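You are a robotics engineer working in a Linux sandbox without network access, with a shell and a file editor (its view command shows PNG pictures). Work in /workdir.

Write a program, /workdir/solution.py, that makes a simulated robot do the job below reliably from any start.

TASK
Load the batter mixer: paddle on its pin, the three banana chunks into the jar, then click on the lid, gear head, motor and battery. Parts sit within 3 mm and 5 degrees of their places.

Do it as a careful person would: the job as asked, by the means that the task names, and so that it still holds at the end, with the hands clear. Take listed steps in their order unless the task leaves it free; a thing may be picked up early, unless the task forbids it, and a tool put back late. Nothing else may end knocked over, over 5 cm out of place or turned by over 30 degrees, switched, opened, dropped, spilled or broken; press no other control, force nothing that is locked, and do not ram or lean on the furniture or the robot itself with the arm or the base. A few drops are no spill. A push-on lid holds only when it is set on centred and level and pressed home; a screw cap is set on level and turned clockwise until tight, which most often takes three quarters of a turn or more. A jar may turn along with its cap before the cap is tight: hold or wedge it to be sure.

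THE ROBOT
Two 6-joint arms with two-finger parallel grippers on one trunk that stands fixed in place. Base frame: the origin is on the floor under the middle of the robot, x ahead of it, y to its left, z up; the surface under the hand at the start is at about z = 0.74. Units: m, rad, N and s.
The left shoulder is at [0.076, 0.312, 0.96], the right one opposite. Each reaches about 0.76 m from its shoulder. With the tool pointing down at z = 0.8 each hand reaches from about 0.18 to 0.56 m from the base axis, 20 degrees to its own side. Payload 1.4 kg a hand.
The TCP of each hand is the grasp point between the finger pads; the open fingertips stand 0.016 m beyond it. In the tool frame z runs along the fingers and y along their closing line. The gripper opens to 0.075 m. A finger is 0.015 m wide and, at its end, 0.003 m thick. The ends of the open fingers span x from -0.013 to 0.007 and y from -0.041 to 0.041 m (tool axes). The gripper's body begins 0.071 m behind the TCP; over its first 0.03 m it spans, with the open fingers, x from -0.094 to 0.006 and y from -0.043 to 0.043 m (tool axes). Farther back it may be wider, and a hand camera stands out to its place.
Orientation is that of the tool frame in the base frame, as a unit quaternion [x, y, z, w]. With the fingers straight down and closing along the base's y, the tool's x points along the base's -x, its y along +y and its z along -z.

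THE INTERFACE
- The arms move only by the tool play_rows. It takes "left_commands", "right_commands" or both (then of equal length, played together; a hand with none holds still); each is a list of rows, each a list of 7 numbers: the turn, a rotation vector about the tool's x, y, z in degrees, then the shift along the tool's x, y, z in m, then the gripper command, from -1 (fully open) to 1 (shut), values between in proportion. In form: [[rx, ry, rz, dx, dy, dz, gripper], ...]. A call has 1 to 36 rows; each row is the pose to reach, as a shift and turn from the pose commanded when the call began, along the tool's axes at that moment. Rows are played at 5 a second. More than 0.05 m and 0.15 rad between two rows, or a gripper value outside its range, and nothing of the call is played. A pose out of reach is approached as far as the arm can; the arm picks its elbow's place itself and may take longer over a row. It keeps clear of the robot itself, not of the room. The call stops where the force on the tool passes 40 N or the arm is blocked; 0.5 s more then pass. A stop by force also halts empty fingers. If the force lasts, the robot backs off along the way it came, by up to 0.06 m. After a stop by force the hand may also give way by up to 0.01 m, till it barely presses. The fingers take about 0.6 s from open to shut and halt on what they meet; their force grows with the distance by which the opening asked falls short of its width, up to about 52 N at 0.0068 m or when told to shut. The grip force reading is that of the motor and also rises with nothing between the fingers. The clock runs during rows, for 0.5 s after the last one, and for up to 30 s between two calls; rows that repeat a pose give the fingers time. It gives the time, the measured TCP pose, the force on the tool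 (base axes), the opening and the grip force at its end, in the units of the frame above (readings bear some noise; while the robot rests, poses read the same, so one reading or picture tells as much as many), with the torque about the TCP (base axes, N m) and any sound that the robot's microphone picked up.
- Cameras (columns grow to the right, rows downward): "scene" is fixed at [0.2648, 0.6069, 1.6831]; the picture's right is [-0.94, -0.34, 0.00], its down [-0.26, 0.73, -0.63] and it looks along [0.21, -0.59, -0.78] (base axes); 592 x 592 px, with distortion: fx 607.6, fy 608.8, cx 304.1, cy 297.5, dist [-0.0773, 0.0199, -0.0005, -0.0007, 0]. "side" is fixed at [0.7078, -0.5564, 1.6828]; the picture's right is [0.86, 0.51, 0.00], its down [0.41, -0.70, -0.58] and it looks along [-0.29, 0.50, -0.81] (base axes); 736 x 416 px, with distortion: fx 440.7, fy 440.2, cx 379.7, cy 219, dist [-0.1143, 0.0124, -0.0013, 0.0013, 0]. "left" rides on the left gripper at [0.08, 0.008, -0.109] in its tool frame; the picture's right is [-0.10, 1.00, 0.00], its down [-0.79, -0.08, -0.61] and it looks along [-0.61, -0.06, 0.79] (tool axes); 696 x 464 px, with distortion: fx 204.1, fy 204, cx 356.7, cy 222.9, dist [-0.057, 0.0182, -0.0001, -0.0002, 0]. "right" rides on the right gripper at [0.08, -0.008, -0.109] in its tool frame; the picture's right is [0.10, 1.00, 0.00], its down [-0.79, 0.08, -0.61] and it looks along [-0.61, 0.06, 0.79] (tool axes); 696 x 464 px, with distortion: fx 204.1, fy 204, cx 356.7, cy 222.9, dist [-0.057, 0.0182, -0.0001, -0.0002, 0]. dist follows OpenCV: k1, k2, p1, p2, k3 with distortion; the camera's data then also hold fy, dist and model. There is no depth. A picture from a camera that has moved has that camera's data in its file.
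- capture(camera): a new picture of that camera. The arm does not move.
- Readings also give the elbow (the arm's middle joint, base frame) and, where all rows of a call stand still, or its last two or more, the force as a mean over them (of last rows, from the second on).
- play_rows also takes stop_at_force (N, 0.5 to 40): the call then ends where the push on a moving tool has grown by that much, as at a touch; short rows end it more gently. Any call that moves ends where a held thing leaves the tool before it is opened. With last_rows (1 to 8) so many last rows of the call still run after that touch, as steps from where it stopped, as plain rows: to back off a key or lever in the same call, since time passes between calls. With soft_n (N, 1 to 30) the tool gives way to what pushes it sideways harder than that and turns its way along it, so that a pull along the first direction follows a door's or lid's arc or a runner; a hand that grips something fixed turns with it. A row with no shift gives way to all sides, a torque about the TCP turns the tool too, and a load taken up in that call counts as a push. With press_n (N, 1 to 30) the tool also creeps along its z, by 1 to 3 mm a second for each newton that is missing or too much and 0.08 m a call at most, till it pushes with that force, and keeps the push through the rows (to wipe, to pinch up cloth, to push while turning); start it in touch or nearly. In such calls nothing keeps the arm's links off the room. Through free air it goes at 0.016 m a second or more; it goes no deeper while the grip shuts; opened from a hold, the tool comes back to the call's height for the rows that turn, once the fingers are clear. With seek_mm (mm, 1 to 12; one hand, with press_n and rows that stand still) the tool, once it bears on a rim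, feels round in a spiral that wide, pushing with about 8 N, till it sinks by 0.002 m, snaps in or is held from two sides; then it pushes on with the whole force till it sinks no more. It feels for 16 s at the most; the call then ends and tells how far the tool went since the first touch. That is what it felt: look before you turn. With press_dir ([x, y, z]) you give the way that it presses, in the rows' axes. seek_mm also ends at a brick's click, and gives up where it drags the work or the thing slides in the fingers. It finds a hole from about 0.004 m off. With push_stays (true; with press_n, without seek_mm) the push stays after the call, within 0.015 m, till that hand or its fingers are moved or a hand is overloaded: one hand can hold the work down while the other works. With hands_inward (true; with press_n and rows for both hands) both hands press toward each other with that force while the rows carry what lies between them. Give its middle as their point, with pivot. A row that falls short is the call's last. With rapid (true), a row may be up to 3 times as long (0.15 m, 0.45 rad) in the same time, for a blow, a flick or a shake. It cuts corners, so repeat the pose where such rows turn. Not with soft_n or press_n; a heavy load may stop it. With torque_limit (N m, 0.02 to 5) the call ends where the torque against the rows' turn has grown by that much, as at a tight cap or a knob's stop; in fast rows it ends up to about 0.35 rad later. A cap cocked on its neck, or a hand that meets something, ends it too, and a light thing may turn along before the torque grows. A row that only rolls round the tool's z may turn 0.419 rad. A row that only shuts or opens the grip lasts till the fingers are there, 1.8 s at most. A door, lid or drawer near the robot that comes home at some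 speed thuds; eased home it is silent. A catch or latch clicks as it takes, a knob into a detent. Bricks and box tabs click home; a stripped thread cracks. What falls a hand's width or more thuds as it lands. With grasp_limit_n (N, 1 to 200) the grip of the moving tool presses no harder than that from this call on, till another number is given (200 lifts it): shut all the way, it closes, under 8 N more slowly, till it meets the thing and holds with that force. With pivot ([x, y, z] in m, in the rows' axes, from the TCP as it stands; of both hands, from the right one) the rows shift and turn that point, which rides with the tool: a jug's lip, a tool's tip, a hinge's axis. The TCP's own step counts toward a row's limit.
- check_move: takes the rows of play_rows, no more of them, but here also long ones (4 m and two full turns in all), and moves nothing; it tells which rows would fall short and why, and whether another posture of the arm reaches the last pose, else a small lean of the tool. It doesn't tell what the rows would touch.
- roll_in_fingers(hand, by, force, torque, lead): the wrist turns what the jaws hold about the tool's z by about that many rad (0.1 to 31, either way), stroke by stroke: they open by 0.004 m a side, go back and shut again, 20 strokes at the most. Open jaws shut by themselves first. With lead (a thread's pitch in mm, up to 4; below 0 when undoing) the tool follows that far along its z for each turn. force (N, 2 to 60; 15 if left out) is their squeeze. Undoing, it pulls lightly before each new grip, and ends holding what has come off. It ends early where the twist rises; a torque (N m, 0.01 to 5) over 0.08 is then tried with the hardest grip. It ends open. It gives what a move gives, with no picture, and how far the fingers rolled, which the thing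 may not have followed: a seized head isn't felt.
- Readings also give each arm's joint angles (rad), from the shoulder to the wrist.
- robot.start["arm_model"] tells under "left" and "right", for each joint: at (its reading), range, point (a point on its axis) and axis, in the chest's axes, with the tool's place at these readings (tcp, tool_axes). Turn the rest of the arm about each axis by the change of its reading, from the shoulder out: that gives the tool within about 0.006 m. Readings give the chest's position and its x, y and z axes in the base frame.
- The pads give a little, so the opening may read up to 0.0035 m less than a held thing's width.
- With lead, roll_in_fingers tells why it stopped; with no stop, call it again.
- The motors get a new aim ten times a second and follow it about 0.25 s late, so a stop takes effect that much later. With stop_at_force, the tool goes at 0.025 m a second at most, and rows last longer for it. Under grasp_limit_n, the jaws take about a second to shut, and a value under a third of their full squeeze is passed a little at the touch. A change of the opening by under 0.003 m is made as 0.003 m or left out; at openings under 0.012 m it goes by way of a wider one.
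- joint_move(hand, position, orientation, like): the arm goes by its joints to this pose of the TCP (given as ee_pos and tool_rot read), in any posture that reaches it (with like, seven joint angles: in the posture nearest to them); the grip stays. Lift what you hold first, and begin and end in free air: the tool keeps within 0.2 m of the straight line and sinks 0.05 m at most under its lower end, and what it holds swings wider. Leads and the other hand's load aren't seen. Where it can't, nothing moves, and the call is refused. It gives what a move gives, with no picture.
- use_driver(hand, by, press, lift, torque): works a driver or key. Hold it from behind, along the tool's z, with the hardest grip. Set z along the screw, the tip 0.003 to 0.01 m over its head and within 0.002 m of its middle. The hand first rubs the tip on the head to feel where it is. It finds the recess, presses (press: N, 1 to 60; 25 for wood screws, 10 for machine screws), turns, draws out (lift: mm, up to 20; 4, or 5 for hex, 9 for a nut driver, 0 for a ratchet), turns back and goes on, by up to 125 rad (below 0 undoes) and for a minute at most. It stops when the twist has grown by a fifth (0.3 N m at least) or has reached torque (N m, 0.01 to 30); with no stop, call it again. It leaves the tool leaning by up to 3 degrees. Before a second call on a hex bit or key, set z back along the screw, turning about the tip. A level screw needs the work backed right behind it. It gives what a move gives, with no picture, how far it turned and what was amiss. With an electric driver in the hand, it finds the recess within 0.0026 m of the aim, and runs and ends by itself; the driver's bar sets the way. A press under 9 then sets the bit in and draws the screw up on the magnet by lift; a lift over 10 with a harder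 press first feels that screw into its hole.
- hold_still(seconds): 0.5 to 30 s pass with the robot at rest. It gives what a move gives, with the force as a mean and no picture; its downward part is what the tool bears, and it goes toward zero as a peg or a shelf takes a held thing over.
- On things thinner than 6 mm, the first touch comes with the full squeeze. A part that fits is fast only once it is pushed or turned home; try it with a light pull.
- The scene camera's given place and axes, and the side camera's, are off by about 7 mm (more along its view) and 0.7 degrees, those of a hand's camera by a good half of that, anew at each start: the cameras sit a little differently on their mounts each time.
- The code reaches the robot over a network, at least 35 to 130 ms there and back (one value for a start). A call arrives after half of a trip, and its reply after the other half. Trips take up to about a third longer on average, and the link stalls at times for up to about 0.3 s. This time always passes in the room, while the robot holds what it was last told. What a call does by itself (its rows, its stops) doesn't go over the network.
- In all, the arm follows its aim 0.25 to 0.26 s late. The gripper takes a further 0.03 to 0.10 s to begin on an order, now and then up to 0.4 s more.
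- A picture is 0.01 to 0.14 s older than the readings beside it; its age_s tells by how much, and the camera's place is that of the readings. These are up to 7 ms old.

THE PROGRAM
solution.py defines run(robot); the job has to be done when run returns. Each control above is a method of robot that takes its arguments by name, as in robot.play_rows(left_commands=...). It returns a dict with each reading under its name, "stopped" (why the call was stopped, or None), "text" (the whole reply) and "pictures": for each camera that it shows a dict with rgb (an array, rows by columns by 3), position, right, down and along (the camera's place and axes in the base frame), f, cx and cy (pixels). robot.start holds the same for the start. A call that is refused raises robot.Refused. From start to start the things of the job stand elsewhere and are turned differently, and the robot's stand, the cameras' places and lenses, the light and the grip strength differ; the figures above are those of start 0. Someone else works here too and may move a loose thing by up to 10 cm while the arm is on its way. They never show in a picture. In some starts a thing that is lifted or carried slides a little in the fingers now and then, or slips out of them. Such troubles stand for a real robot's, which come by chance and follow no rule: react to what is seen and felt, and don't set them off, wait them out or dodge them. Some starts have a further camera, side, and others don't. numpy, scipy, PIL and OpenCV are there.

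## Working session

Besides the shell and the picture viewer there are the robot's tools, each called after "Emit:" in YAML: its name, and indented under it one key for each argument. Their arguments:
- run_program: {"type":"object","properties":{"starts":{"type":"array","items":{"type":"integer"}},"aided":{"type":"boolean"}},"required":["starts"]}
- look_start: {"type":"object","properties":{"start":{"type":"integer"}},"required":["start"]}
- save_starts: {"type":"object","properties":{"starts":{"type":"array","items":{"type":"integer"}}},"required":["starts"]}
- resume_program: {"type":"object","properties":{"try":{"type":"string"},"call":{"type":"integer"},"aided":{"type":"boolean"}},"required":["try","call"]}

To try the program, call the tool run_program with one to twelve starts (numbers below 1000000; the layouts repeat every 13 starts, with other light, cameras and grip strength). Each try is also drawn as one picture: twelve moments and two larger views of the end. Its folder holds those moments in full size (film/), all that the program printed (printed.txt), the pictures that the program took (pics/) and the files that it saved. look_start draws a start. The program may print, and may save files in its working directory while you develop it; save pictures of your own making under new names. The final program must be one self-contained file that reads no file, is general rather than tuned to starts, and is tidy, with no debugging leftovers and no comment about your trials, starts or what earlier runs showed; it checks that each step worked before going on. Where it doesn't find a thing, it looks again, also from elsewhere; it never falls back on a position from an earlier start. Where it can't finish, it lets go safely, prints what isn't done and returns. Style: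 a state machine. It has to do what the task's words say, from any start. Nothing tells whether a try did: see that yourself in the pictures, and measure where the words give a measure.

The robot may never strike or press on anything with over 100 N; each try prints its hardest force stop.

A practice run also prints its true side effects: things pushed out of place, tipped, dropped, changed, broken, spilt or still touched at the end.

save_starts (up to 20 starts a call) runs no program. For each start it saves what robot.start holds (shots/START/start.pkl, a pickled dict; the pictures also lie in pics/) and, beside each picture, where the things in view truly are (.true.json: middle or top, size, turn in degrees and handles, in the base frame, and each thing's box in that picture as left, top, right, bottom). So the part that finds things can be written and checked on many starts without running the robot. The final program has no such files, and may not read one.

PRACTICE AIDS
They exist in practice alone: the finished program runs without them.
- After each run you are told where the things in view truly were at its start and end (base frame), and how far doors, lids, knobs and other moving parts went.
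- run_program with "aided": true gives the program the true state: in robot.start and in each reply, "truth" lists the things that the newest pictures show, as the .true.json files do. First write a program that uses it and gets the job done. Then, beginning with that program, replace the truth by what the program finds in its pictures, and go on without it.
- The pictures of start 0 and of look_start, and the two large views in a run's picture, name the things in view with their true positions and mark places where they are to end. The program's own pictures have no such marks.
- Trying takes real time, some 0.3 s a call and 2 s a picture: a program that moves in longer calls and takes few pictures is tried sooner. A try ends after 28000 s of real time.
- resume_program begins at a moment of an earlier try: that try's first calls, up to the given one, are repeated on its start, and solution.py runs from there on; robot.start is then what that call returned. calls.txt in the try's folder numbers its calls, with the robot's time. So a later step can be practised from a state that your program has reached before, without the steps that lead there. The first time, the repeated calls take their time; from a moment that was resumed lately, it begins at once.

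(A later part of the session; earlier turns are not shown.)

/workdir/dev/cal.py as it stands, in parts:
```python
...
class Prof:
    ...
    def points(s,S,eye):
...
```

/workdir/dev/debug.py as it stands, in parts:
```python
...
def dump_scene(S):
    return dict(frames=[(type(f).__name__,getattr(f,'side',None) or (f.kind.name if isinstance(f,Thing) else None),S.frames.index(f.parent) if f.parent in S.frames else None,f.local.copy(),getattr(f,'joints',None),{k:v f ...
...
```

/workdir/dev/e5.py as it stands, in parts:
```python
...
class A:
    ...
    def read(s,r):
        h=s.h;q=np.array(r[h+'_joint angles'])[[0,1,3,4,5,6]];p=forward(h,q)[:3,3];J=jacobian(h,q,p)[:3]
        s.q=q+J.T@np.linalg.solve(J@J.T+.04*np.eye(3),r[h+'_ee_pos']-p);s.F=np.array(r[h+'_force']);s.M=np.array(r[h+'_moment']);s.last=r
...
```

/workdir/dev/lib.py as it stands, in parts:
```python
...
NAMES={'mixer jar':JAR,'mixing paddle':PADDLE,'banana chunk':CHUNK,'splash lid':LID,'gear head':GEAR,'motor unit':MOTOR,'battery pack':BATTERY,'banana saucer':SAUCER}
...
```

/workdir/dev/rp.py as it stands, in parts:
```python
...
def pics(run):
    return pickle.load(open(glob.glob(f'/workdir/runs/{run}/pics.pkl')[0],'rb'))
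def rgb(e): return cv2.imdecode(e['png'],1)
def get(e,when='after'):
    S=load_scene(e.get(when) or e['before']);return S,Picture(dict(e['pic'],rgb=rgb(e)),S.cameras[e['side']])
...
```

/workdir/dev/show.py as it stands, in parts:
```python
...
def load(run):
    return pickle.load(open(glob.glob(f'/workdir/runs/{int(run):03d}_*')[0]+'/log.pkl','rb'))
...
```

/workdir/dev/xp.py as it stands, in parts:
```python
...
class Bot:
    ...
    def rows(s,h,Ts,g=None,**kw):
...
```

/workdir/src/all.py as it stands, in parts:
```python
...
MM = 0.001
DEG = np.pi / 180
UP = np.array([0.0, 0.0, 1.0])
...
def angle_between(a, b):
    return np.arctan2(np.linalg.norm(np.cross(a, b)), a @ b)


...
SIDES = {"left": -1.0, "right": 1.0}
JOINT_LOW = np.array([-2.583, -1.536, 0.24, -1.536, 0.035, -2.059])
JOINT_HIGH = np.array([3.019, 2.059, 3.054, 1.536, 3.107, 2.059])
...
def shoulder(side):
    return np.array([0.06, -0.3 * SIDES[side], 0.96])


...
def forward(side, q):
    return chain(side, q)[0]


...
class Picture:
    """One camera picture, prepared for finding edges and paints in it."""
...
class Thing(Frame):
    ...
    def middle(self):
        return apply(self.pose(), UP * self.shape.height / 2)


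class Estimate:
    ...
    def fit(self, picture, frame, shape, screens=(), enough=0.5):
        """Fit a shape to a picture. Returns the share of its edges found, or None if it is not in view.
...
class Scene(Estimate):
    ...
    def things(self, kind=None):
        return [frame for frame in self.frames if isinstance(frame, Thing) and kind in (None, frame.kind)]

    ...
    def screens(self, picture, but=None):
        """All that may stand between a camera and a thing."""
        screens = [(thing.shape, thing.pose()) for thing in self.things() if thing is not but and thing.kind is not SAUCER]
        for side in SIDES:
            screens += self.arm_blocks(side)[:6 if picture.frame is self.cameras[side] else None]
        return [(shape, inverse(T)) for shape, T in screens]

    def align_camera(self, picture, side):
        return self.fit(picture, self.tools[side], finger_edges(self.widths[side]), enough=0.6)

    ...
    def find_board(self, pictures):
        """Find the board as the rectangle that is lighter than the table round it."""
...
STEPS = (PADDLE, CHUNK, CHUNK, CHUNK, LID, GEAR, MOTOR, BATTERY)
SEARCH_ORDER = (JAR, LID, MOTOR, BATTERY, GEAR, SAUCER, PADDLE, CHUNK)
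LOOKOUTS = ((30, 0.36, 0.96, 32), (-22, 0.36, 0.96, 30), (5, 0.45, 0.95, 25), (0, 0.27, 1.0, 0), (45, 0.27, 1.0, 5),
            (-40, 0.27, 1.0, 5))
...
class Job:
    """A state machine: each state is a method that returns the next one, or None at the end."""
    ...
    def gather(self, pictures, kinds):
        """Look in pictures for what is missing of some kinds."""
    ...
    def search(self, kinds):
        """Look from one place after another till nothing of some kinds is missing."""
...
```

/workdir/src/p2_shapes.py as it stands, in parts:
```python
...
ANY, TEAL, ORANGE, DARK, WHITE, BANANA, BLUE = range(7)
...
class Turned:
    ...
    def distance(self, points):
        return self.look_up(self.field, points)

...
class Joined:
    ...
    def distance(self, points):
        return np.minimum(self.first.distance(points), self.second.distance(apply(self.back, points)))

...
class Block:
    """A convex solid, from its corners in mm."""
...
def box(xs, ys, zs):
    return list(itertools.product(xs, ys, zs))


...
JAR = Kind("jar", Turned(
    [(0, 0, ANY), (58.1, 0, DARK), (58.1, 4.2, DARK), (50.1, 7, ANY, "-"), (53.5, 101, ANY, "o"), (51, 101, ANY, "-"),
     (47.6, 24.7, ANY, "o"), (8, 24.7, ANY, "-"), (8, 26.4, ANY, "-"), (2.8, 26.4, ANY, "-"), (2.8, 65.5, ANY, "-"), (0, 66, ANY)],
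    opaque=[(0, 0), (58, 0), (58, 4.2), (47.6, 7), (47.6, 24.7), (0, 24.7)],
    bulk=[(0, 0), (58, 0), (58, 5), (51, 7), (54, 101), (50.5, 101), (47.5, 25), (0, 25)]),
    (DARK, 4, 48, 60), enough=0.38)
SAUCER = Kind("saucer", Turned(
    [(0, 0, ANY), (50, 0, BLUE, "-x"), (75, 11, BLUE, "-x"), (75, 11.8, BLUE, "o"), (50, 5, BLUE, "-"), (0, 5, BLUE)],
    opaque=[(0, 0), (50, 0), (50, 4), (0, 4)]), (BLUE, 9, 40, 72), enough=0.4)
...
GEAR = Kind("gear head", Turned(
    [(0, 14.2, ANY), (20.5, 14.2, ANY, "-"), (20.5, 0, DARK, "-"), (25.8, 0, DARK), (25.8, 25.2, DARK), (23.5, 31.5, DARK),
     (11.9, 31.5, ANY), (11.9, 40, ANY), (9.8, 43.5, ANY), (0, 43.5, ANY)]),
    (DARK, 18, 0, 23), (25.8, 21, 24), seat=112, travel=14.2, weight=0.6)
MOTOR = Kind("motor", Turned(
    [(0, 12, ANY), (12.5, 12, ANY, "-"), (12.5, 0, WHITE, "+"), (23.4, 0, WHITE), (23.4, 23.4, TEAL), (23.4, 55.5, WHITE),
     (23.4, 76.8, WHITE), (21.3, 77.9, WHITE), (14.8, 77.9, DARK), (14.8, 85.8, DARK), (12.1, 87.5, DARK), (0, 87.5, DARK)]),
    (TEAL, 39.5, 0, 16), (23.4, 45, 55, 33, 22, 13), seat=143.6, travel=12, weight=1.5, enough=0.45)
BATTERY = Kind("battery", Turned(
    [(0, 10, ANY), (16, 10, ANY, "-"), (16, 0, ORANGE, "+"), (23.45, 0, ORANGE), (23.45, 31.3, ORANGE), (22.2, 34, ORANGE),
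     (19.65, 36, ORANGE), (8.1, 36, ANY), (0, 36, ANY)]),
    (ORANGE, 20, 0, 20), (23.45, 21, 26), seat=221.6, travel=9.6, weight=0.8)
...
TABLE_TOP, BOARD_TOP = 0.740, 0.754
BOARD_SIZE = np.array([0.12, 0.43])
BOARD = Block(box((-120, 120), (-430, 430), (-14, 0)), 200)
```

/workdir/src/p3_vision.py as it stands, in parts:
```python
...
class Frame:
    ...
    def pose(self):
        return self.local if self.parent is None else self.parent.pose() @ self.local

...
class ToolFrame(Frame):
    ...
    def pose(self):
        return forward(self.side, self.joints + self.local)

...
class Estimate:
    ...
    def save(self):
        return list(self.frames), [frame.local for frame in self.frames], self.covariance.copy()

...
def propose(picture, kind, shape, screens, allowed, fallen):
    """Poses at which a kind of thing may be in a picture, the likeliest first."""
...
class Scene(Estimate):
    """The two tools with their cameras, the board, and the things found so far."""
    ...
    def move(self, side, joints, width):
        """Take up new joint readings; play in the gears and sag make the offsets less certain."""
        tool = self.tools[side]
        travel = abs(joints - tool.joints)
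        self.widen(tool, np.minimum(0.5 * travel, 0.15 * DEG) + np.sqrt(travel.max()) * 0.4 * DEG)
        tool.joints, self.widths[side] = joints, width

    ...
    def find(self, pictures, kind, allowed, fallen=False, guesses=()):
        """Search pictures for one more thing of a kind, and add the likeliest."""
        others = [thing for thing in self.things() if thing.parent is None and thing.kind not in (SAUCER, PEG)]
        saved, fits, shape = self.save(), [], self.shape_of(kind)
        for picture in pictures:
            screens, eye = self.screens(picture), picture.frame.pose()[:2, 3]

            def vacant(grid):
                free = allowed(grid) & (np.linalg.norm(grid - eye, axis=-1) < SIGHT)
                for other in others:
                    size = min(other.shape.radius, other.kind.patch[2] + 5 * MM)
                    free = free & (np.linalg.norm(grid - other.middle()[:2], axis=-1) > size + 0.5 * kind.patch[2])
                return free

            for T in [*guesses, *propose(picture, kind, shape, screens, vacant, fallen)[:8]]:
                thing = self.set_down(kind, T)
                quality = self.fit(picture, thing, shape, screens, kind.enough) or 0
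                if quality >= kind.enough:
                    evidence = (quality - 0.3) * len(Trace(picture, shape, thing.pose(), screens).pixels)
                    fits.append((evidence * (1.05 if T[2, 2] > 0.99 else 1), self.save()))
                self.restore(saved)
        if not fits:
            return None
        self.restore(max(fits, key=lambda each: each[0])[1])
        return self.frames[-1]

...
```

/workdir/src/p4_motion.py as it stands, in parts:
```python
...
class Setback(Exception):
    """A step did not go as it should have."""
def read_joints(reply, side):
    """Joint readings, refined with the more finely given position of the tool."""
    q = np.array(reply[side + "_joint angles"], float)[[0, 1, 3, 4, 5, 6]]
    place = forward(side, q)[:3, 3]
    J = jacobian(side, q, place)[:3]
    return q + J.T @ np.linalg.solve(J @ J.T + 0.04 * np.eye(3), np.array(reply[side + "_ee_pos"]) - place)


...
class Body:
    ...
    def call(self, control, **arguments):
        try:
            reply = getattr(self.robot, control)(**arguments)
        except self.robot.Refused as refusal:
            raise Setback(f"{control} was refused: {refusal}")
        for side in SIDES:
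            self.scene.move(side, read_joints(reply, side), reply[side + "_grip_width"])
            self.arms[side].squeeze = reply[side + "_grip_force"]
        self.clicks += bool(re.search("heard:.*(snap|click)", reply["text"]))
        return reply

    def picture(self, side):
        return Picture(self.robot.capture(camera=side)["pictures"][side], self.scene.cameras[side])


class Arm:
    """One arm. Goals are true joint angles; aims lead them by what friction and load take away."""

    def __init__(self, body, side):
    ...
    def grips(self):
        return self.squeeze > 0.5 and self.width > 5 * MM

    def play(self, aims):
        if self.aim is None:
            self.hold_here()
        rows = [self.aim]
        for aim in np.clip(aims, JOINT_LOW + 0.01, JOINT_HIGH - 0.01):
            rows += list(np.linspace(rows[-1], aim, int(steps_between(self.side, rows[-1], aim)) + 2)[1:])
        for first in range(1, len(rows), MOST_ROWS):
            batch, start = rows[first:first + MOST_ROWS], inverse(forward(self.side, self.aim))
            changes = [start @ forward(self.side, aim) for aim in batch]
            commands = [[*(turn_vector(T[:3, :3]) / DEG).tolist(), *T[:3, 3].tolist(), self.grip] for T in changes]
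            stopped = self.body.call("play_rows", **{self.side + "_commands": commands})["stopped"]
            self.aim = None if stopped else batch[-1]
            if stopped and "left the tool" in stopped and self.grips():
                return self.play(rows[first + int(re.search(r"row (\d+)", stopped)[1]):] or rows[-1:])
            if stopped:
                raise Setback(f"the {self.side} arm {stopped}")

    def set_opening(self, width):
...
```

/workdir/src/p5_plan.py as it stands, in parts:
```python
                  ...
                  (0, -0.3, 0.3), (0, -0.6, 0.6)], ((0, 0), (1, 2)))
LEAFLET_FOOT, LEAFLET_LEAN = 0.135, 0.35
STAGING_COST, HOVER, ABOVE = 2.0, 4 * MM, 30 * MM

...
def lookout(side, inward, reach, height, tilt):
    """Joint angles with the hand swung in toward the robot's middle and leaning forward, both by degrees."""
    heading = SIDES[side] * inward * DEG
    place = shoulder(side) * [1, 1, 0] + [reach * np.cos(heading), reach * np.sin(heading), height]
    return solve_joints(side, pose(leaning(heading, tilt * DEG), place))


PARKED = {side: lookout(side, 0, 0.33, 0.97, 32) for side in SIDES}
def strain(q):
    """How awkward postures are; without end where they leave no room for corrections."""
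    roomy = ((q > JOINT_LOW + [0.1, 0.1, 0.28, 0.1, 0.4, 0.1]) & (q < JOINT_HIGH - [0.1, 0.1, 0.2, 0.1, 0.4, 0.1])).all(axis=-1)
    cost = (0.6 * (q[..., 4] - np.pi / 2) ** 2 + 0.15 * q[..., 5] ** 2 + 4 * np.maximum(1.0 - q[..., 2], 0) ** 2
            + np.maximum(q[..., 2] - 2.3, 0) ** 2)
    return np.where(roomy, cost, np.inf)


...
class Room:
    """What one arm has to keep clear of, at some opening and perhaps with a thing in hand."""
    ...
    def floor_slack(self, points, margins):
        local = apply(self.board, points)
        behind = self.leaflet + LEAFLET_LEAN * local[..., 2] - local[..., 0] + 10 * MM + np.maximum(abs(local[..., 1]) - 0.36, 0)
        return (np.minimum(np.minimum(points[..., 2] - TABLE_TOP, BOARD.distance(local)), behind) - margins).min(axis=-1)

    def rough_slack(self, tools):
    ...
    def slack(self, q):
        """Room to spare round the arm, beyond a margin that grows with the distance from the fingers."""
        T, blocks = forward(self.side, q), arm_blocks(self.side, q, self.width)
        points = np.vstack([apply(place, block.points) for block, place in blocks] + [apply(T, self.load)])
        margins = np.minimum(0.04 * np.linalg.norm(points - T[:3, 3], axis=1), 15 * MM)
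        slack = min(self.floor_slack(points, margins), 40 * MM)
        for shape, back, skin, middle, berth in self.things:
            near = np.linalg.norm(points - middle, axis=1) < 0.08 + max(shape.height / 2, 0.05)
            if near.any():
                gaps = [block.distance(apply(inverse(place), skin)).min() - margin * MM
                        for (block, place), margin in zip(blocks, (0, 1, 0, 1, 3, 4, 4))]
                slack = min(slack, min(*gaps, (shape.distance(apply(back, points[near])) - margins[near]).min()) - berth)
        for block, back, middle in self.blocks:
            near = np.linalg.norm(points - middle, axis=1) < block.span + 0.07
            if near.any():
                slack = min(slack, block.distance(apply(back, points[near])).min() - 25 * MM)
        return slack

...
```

```bash
cd /workdir/dev; ls ../runs/ | tr '\n' ' '; echo; ls ../runs/010_start0 ../runs/010_start*/sv.pkl | head -30; cat t6.py; cat t4.py | head -50
```

```text
003_start0 004_start0 005_start1 006_start1 007_start1 008_start1 009_start1 010_start111 010_start125 010_start13 010_start139 010_start153 010_start168 010_start27 010_start41 010_start55 010_start69 010_start83 010_start97 011_start0 011_start14 011_start28 011_start42 012_start0 013_start1 014_start1 015_start1 016_start1 017_start1 018_start1 019_start1 020_start1 021_start1 022_start1 023_start1 024_start1 025_start1 026_start1 027_start1 028_start1 029_start2 029_start3 029_start4 030_start2 030_start3 030_start4 030_start5 030_start6 030_start7 031_start0 
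../runs/010_start111/sv.pkl
../runs/010_start125/sv.pkl
../runs/010_start13/sv.pkl
../runs/010_start139/sv.pkl
../runs/010_start153/sv.pkl
../runs/010_start168/sv.pkl
../runs/010_start27/sv.pkl
../runs/010_start41/sv.pkl
../runs/010_start55/sv.pkl
../runs/010_start69/sv.pkl
../runs/010_start83/sv.pkl
../runs/010_start97/sv.pkl
from lib import *
from multiprocessing import Pool
D=[d for d in pickle.load(open('d1.pkl','rb')) if d['c'] in SIDES]
def mk(d):
    S=Scene(d['q']);p=Picture(d['pic'],S.cameras[d['c']]);S.align_camera(p,d['c']);return S,p
def job(n):
    d=D[n];out=[];S,p=mk(d);pt=Picture(d['pic'],Frame(None,d['T']));sv=S.save()
    gs=[(b,inverse(d['T']@inverse(p.frame.pose())@T)) for b,T in S.arm_blocks(d['c'])[:6]]
    for k in KS:
        th=[T for a,T in d['objs'] if NAMES[a] is k]
        if not th: continue
        share=max(Trace(pt,k.shape,T,gs+[(NAMES[a].shape,inverse(U)) for a,U in d['objs'] if NAMES[a] not in(k,SAUCER)]).share for T in th)
        dist=min(np.linalg.norm(T[:3,3]-d['T'][:3,3]) for T in th)
        t0=time.time();t=S.find(p,k,lambda g:g[...,0]>.24,enough=.25);r=None
        if t:
            rel=d['T']@inverse(p.frame.pose())@t.pose();T=min(th,key=lambda T:np.linalg.norm(T[:3,3]-rel[:3,3]))
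            tr=Trace(p,k.shape,t.pose(),S.screens(p,t))
            r=(t.quality,np.linalg.norm(apply(rel,UP*.02)-apply(T,UP*.02))*1000,angle_between(rel[:3,2],T[:3,2])/DEG,tr)
        out.append((n,k.name,share,dist,r,time.time()-t0));S.restore(sv)
    return out
KS=list(NAMES.values())
if __name__=='__main__':
    cv2.setNumThreads(1)
    if len(sys.argv)>2: KS[:]=eval(sys.argv[2])
    with Pool(2) as p: out=sum(p.map(job,eval(sys.argv[1])),[])
    ims=[];lab=[]
    for k in KS:
        o=[x for x in out if x[1]==k.name];right=lambda x:x[4] and x[4][1]<35 and x[4][2]<20
        vis=[x for x in o if x[2]>.85 and x[3]<.42];bad=sorted([x for x in o if x[4] and not right(x)],key=lambda x:-x[4][0])
        miss=[x for x in vis if not right(x)]
        print(k.name,len(vis),'miss',len(miss),'true q',np.percentile([x[4][0] for x in vis if right(x)],[0,10,25,50,90]),'false',[(x[0],round(float(x[4][0]),2),int(x[4][1]),int(x[4][2]),len(x[4][3].pixels)) for x in bad[:4]],'t %.1f'%np.mean([x[5] for x in o]))
        for x in (bad[:2]+miss[:2]+sorted([x for x in vis if right(x)],key=lambda x:x[4][0]))[:4]:
            d=D[x[0]]
            tr=x[4][3] if x in bad[:2] or right(x) else Trace(Picture(d['pic'],Frame(None,d['T'])),k.shape,[T for a,T in d['objs'] if NAMES[a] is k][0])
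            if not len(tr.pixels): continue
            u=np.clip(tr.pixels.mean(0),60,[636,404]);ims.append(overlay(d['pic']['rgb'],[tr],2,(u[0]-60,u[1]-60,u[0]+60,u[1]+60)));lab.append(f"{x[0]} {k.name} {'false' if x in bad[:2] else 'low' if right(x) else 'miss'}")
    sheet(ims,cols=8,labels=lab)
from lib import *
from multiprocessing import Pool
Q=lambda r,h:np.array(r[h+'_joint angles'])[[0,1,3,4,5,6]]
def job(f):
    sv=pickle.load(open(f,'rb'));i=int(f.split('start')[1].split('/')[0]);th={}
    for e in sv:
        for t in e[4]: th[t['name'],tuple(t['centre'])]=t
    th=list(th.values());S=Scene({h:Q(sv[-1][2],h) for h in SIDES});out=[];ims=[];t0=time.time();pics=[]
    for j in(2,5):
        h,v,r,d,_=sv[j];p=Picture(d,S.cameras[h]);pics.append(p);S.align_camera(p,h)
    def sweep(p,kinds):
        for k in kinds:
            for t in S.things(k):
                q=S.refit(p,t)
                if q is not None: out.append((k.name,'refit',q))
            while len(S.things(k))<(3 if k is CHUNK else 1):
                t=S.find(p,k,lambda g:g[...,0]>.24,enough=.3)
                if t is None: break
                out.append((k.name,'find',t.quality,t,p))
    for p in pics: sweep(p,(JAR,SAUCER))
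    S.find_board(pics)
    for p in pics[::-1]: sweep(p,(LID,MOTOR,BATTERY,GEAR))
    for p in pics: sweep(p,(PADDLE,CHUNK))
    txt=f'{i} {time.time()-t0:.0f}s '
    b=[t for t in th if 'board' in t['name']]
    if b: txt+=f"board {(S.board[:2,3]-b[0]['centre'][:2])*1000} {np.arctan2(S.board[1,0],S.board[0,0])/DEG-90-b[0]['yaw']:.1f}".replace('  ',' ')
    for k in NAMES.values():
        if not S.things(k): txt+=f' NO-{k.name}'
        for t in S.things(k):
            tt=min((x for x in th if NAMES.get(x['name']) is k),key=lambda x:np.linalg.norm(t.middle()-x['centre']))
            txt+=f" {k.name[:3]} {t.quality:.2f}/{np.linalg.norm(t.middle()-tt['centre'])*1000:.0f}"
            if k in(GEAR,MOTOR,BATTERY): txt+=f"/{angle_between(t.pose()[:3,2],UP)/DEG-tt['tilt']:.0f}"
            if k is MOTOR: txt+=f"h{np.arctan2(t.pose()[1,2],t.pose()[0,2])/DEG:.0f}"
    pickle.dump([(t.kind.name,t.pose()) for t in S.things()]+[('board',S.board)],open(f'/tmp/lay{i%13}.pkl','wb'))
    ims=[overlay(sv[j][3]['rgb'],[Trace(p,t.shape,t.pose(),S.screens(p,t)) for t in S.things()],1,(0,0,696,300)) for j,p in zip((2,5),pics)]
    return txt,ims,[o for o in out if o[1]=='refit']
if __name__=='__main__':
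    cv2.setNumThreads(1)
    with Pool(2) as p: out=p.map(job,sorted(glob.glob('/workdir/runs/010_*/sv.pkl')))
    for o in out: print(o[0])
    for k in NAMES.values(): print(k.name,np.sort([x[2] for o in out for x in o[2] if x[0]==k.name]))
    pickle.dump([o[1] for o in out],open('/tmp/ims.pkl','wb'));sheet(sum([o[1] for o in out[:3]],[]),cols=2)ls: cannot access '../runs/010_start0': No such file or directory
```

```bash
cd /workdir; python3 - <<'E'
import re
def sub(f,a,b,n=1):
    s=open(f).read();assert s.count(a)>=1,(f,a);assert n!=1 or s.count(a)==1,(f,a,s.count(a));open(f,'w').write(s.replace(a,b))
sub('src/p2_shapes.py','''    [(0, 12, ANY), (12.5, 12, ANY, "-"), (12.5, 0, WHITE, "+"), (23.4, 0, WHITE), (23.4, 23.4, TEAL), (23.4, 55.5, WHITE),
     (23.4, 76.8, WHITE), (21.3, 77.9, WHITE), (14.8, 77.9, DARK),''','''    [(0, 12, ANY), (12.5, 12, ANY, "-"), (12.5, 0, ANY, "+"), (23.4, 0, ANY), (23.4, 23.4, TEAL), (23.4, 55.5, ANY),
     (23.4, 76.8, ANY), (21.3, 77.9, ANY), (14.8, 77.9, DARK),''')
sub('src/p2_shapes.py','''BOARD = Block(box((-120, 120), (-430, 430), (-14, 0)), 200)''','''BOARD = Block(box((-120, 120), (-430, 430), (-14, 0)), 200)
PLINTH = Block(box((-170, 175), (-450, 450), (600, 880)), 500)''')
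sub('src/p4_motion.py','''        try:
            reply = getattr(self.robot, control)(**arguments)
        except self.robot.Refused as refusal:
            raise Setback(f"{control} was refused: {refusal}")
        for side in SIDES:
            self.scene.move(side, read_joints(reply, side), reply[side + "_grip_width"])
            self.arms[side].squeeze = reply[side + "_grip_force"]
        self.clicks += bool(re.search("heard:.*(snap|click)", reply["text"]))
        return reply
''','''        try:
            reply = getattr(self.robot, control)(**arguments)
        except self.robot.Refused as refusal:
            self.forget_aims()
            raise Setback(f"{control} was refused: {refusal}")
        for side in SIDES:
            self.scene.move(side, read_joints(reply, side), reply[side + "_grip_width"])
            self.arms[side].squeeze = reply[side + "_grip_force"]
        self.clicks += bool(re.search("heard:.*(snap|click)", reply["text"]))
        return reply

    def forget_aims(self):
        """After any stop, both arms are commanded to stay wherever they were then."""
        for arm in self.arms.values():
            arm.aim = None
''')
sub('src/p4_motion.py','''            stopped = self.body.call("play_rows", **{self.side + "_commands": commands})["stopped"]
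            self.aim = None if stopped else batch[-1]
            if stopped and "left the tool" in stopped and self.grips():
                return self.play(rows[first + int(re.search(r"row (\\d+)", stopped)[1]):] or rows[-1:])
            if stopped:
                raise Setback(f"the {self.side} arm {stopped}")
''','''            reply = self.body.call("play_rows", **{self.side + "_commands": commands})
            stopped, self.aim = reply["stopped"] or ("out of reach" in reply["text"] and "fell short"), batch[-1]
            if stopped:
                self.body.forget_aims()
                if "left the tool" not in stopped or not self.grips():
                    raise Setback(f"the {self.side} arm {stopped}")
                return self.play(rows[first + int(re.search(r"row (\\d+)", stopped)[1]):] or rows[-1:])
''')
sub('src/p5_plan.py','''        return (np.minimum(np.minimum(points[..., 2] - TABLE_TOP, BOARD.distance(local)), behind) - margins).min(axis=-1)
''','''        gaps = [points[..., 2] - TABLE_TOP, BOARD.distance(local), behind, PLINTH.distance(points)]
        return (np.min(gaps, axis=0) - margins).min(axis=-1)
''')
sub('src/p5_plan.py','''        slack = min(self.floor_slack(points, margins), 40 * MM)
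''','''        slack = min(self.floor_slack(points, margins), np.hypot(*(T[:3, 3] - shoulder(self.side))[:2]) - LEAST_REACH, 40 * MM)
''')
sub('src/p5_plan.py','''LEAFLET_FOOT, LEAFLET_LEAN = 0.135, 0.35
''','''LEAFLET_FOOT, LEAFLET_LEAN, LEAST_REACH = 0.135, 0.35, 0.22
''')
sub('src/p3_vision.py','''            for T in [*guesses, *propose(picture, kind, shape, screens, vacant, fallen)[:8]]:
''','''            for rank, T in enumerate([*guesses, *propose(picture, kind, shape, screens, vacant, fallen)[:8]]):
''')
sub('src/p3_vision.py','''fits.append((evidence * (1.05 if T[2, 2] > 0.99 else 1), self.save()))''','''fits.append((evidence * (1.15 if rank < len(guesses) else 1.05 if T[2, 2] > 0.99 else 1), self.save()))''')
E
cd dev; cat > b8.py <<'E'
from lib import *
hit,free=pickle.load(open('bodyhits.pkl','rb'))
S=Scene({s:lookout(s,-70,.33,1.05,32) for s in SIDES});S.board=pose(p=(2,0,BOARD_TOP))
R={s:Room(S,s,.047) for s in SIDES}
h=np.array([R[s].slack(q) for s,q in hit])*1000;f=np.array([R[s].slack(q) for s,q in free])*1000
print(np.percentile(h,[50,75,90,95,98,100]),np.percentile(f,[1,5,25,50]))
for i in np.argsort(-h)[:14]: print(hit[i][0],(hit[i][1]/DEG).round(),h[i].round(),forward(*hit[i])[:3,3]*1000,strain(hit[i][1]))
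print({s:R[s].slack(PARKED[s]) for s in SIDES},[(R['left'].slack(lookout('left',*v)).round(3),(lookout('left',*v)/DEG).round()) for v in LOOKOUTS])
E
OMP_NUM_THREADS=1 python3 b8.py
```

```text
[-22.7   -8.8   -3.57  -1.28   0.86  29.49] [-98.88 -58.53  -9.    13.51]
right [ 95.   9. 101.  46. 117. -52.] 29.0 [132.42  80.15 994.28] 0.2535626045305168
left [ 59.  34. 103.  62.  95. -33.] 4.0 [229.43  94.48 826.07] 0.054666098197332244
left [ -0. -41. 145.  35. 100.   4.] 4.0 [282.41 327.03 950.46] 0.07025791589600651
right [ 70.  54.  73.  26.  79. -18.] 2.0 [227.   212.42 783.79] 0.03910279309341478
left [ 46.  17. 126.  22.  35. -72.] 1.0 [208.39 -15.36 849.23] 0.7897410701882668
right [ 51.  18. 113.  48.  71. -18.] 1.0 [207.19 -52.43 860.99] 0.08180209603296341
right [ 58.  40.  86.  41.  48. -24.] 1.0 [208.52 117.35 850.38] 0.34198408255534996
left [ 55.  40.  94.  55.  61. -37.] 1.0 [208.02  -8.99 810.24] 0.21527923522642803
right [ 45.  25. 142. -32.  35. -19.] 1.0 [209.5   32.09 814.66] 0.612245608615888
right [ 60.  37. 118. -21.  54. -16.] 0.0 [214.29 146.4  795.24] 0.2499059765078631
right [-25.  14. 146.  23. 137.  83.] 0.0 [ 206.42 -467.67  785.67] 0.7851622194600811
right [ 52.  25. 105.  50.  62. -25.] 0.0 [207.22 -10.54 856.24] 0.16958085195915695
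right [ 43.  23. 135.   6.  33. -81.] 0.0 [214.29   2.7  802.37] 0.8918199825097195
right [ 47.  30. 116.  32.  39. -64.] -0.0 [207.09   8.01 805.96] 0.6521830859643905
{'left': np.float64(0.03113134885593396), 'right': np.float64(0.03113134885593396)} [(np.float64(0.035), array([ 30.,   0., 112.,  36.,  90.,  -0.])), (np.float64(0.036), array([-22.,   2., 110.,  39.,  90.,  -0.])), (np.float64(0.02), array([ 5., 26., 80., 49., 90., -0.])), (np.float64(0.034), array([-0.,  9., 90., 81., 90., -0.])), (np.float64(0.038), array([45.,  5., 95., 76., 90., -0.])), (np.float64(0.038), array([-40.,   5.,  95.,  76.,  90.,  -0.]))]
```

```bash
cd /workdir; python3 - <<'E'
def sub(f,a,b):
    s=open(f).read();assert s.count(a)==1,(f,a,s.count(a));open(f,'w').write(s.replace(a,b))
sub('src/p2_shapes.py','box((-170, 175), (-450, 450), (600, 880))','box((-170, 188), (-450, 450), (600, 890))')
sub('src/p5_plan.py','''    roomy = ((q > JOINT_LOW + [0.1, 0.1, 0.28, 0.1, 0.4, 0.1]) & (q < JOINT_HIGH - [0.1, 0.1, 0.2, 0.1, 0.4, 0.1])).all(axis=-1)
''','''    roomy = ((q > ROOMY_LOW) & (q < ROOMY_HIGH)).all(axis=-1)
''')
sub('src/p5_plan.py','''LEAFLET_FOOT, LEAFLET_LEAN,''','''ROOMY_LOW, ROOMY_HIGH = np.array([[-1.3, -1.43, 0.52, -1.43, 0.44, -1.96], [1.3, 1.95, 2.85, 1.43, 2.7, 1.96]])
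LEAFLET_FOOT, LEAFLET_LEAN,''')
E
cat > dev/sub.py <<'E'
def sub(f,a,b):
    f='/workdir/src/'+[x for x in __import__('os').listdir('/workdir/src') if x.startswith(f)][0]
    s=open(f).read();assert s.count(a)==1,(f,a,s.count(a));open(f,'w').write(s.replace(a,b))
E
cd dev; cat > sv.py <<'E'
from rp import *
from multiprocessing import Pool
Q=lambda r,h:np.array(r[h+'_joint angles'])[[0,1,3,4,5,6]]
def cases():
    out=[]
    for f in sorted(glob.glob('/workdir/runs/010_*/sv.pkl')): out.append(f)
    for f in sorted(glob.glob('/workdir/runs/0[3-9]*/pics.pkl')+glob.glob('/workdir/runs/013*/pics.pkl')): out.append(f)
    return out
def job(f):
    i=int(f.split('start')[1].split('/')[0]);D=pickle.load(open(f,'rb'))
    if f.endswith('sv.pkl'):
        th=list({(t['name'],tuple(t['centre'])):t for e in D for t in e[4]}.values());S=Scene({h:Q(D[-1][2],h) for h in SIDES})
        ps={D[j][0]:Picture(D[j][3],S.cameras[D[j][0]]) for j in (2,5)}
    else:
        if D[0]['state']!='survey' or not D[0]['truth']: return None
        th=D[0]['truth']+D[1]['truth'];S=Scene({fr[1]:fr[4] for fr in D[0]['before']['frames'][:2]});ps={e['side']:Picture(dict(e['pic'],rgb=rgb(e)),S.cameras[e['side']]) for e in D[:2]}
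    J=Job.__new__(Job);J.scene=S;J.steps=list(STEPS);J.fallen=set();J.phantoms=[];t0=time.time();P=[ps[s] for s in SIDES]
    for s in SIDES: S.align_camera(ps[s],s)
    J.gather(P,[JAR,SAUCER]);S.find_board(P);J.gather(P,SEARCH_ORDER)
    txt=f'{i} L{i%13} {time.time()-t0:.0f}s '
    for k in NAMES.values():
        if not S.things(k): txt+=f' NO-{k.name}'
        for t in S.things(k):
            c=[x for x in th if NAMES.get(x['name']) is k]
            if not c: continue
            tt=min(c,key=lambda x:np.linalg.norm(t.middle()-x['centre']));sv=S.save();q=max(S.fit(p,t,t.shape,S.screens(p,t),9) or 0 for p in P)
            txt+=f" {k.name[:3]} {q:.2f}/{np.linalg.norm(t.middle()-tt['centre'])*1000:.0f}"
            if k in(GEAR,MOTOR,BATTERY): txt+=f"/{angle_between(t.pose()[:3,2],UP)/DEG-tt['tilt']:.0f}"
            if k is MOTOR: txt+=f"h{np.arctan2(t.pose()[1,2],t.pose()[0,2])/DEG:.0f}"
    return txt,i,dump_scene(S)
if __name__=='__main__':
    cv2.setNumThreads(1)
    with Pool(2) as p: out=[o for o in p.map(job,cases()) if o]
    for o in sorted(out,key=lambda o:o[1]%13): print(o[0])
    pickle.dump([(o[1],o[2]) for o in out],open('surveys.pkl','wb'))
E
OMP_NUM_THREADS=1 python3 sv.py
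```

```text
13 L0 7s  jar 0.71/8 NO-paddle ban 0.76/9 ban 0.71/9 ban 0.63/9 lid 0.84/8 gea 0.68/9/0 mot 0.78/9/0h7 bat 0.76/5/0 sau 0.90/7
27 L1 6s  jar 0.70/6 pad 0.83/3 ban 0.84/6 ban 0.79/3 ban 0.80/4 NO-lid gea 0.70/11/0 mot 0.84/9/-0h141 bat 0.86/12/0 sau 0.88/5
1 L1 6s  jar 0.71/5 pad 0.85/3 ban 0.83/2 ban 0.79/4 ban 0.82/3 lid 0.85/10 gea 0.75/13/2 mot 0.87/9/0h142 bat 0.92/13/1 sau 0.59/6
41 L2 6s  jar 0.67/2 pad 0.61/2 ban 0.76/4 ban 0.81/3 ban 0.74/4 lid 0.81/4 NO-gear head mot 0.72/7/-1h-53 bat 0.91/2/1 sau 0.94/4
2 L2 6s  jar 0.74/1 pad 0.80/1 ban 0.85/2 ban 0.83/2 ban 0.73/2 lid 0.78/2 gea 0.83/2/0 mot 0.80/2/-0h127 bat 0.87/9/0 sau 0.56/2
55 L3 6s  jar 0.67/1 pad 0.89/2 ban 0.63/3 lid 0.72/2 gea 0.76/3/1 mot 0.82/2/0h-86 bat 0.95/1/0 sau 0.99/4
3 L3 7s  jar 0.59/2 pad 0.81/5 ban 0.77/7 ban 0.82/8 ban 0.73/7 lid 0.80/3 gea 0.80/3/0 mot 0.85/2/0h-87 bat 0.82/5/-1 sau 0.56/9
69 L4 5s  jar 0.72/11 pad 0.82/11 ban 0.83/11 ban 0.73/11 ban 0.77/11 lid 0.74/8 gea 0.54/181/36 mot 0.84/10/-0h-131 bat 0.95/13/0 sau 0.94/11
4 L4 6s  jar 0.74/4 pad 0.80/4 ban 0.77/5 ban 0.68/6 ban 0.69/5 lid 0.80/2 gea 0.85/4/0 mot 0.86/3/0h-131 bat 0.85/4/0 sau 0.64/5
83 L5 7s  jar 0.69/15 pad 0.81/20 ban 0.84/20 ban 0.80/22 ban 0.80/22 lid 0.76/8 NO-gear head mot 0.72/13/0h147 bat 0.82/10/1 sau 0.76/22
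5 L5 7s  jar 0.67/9 pad 0.77/13 ban 0.80/13 ban 0.81/12 ban 0.76/16 lid 0.81/5 gea 0.64/7/-2 mot 0.75/8/0h147 bat 0.83/6/2 sau 0.54/14
97 L6 6s  jar 0.60/25 pad 0.61/8 ban 0.71/2 ban 0.64/3 ban 0.67/6 lid 0.76/15 NO-gear head mot 0.78/27/1h6 bat 0.85/11/0 sau 0.72/9
6 L6 7s  jar 0.68/6 NO-paddle ban 0.74/7 ban 0.68/7 ban 0.64/8 lid 0.71/7 gea 0.76/11/3 mot 0.72/7/-0h9 bat 0.84/7/1 sau 0.61/5
111 L7 6s  jar 0.60/10 pad 0.83/9 ban 0.60/10 lid 0.74/11 gea 0.70/13/2 mot 0.79/11/0h129 bat 0.88/13/0 sau 0.42/8
7 L7 7s  jar 0.72/8 pad 0.77/15 ban 0.82/15 ban 0.84/19 ban 0.78/18 lid 0.85/9 gea 0.82/12/1 mot 0.86/9/-1h129 bat 0.82/11/1 sau 0.58/21
125 L8 6s  jar 0.66/11 pad 0.75/8 ban 0.86/11 ban 0.80/6 ban 0.82/7 lid 0.83/13 NO-gear head mot 0.70/12/1h54 bat 0.89/12/0 sau 0.84/9
139 L9 7s  jar 0.71/5 pad 0.82/4 ban 0.74/3 ban 0.72/4 ban 0.75/3 NO-lid gea 0.88/4/1 mot 0.81/5/-1h-154 bat 0.86/3/2 sau 0.80/4
153 L10 7s  jar 0.70/9 pad 0.88/4 ban 0.80/4 ban 0.76/6 ban 0.71/6 lid 0.80/21 gea 0.82/25/0 mot 0.87/15/-0h-163 bat 0.97/28/-1 sau 0.76/5
168 L12 6s  jar 0.71/7 pad 0.95/6 ban 0.79/7 ban 0.78/6 ban 0.80/5 lid 0.86/9 gea 0.86/10/0 mot 0.86/9/0h-45 bat 0.91/10/0 sau 0.77/7
```

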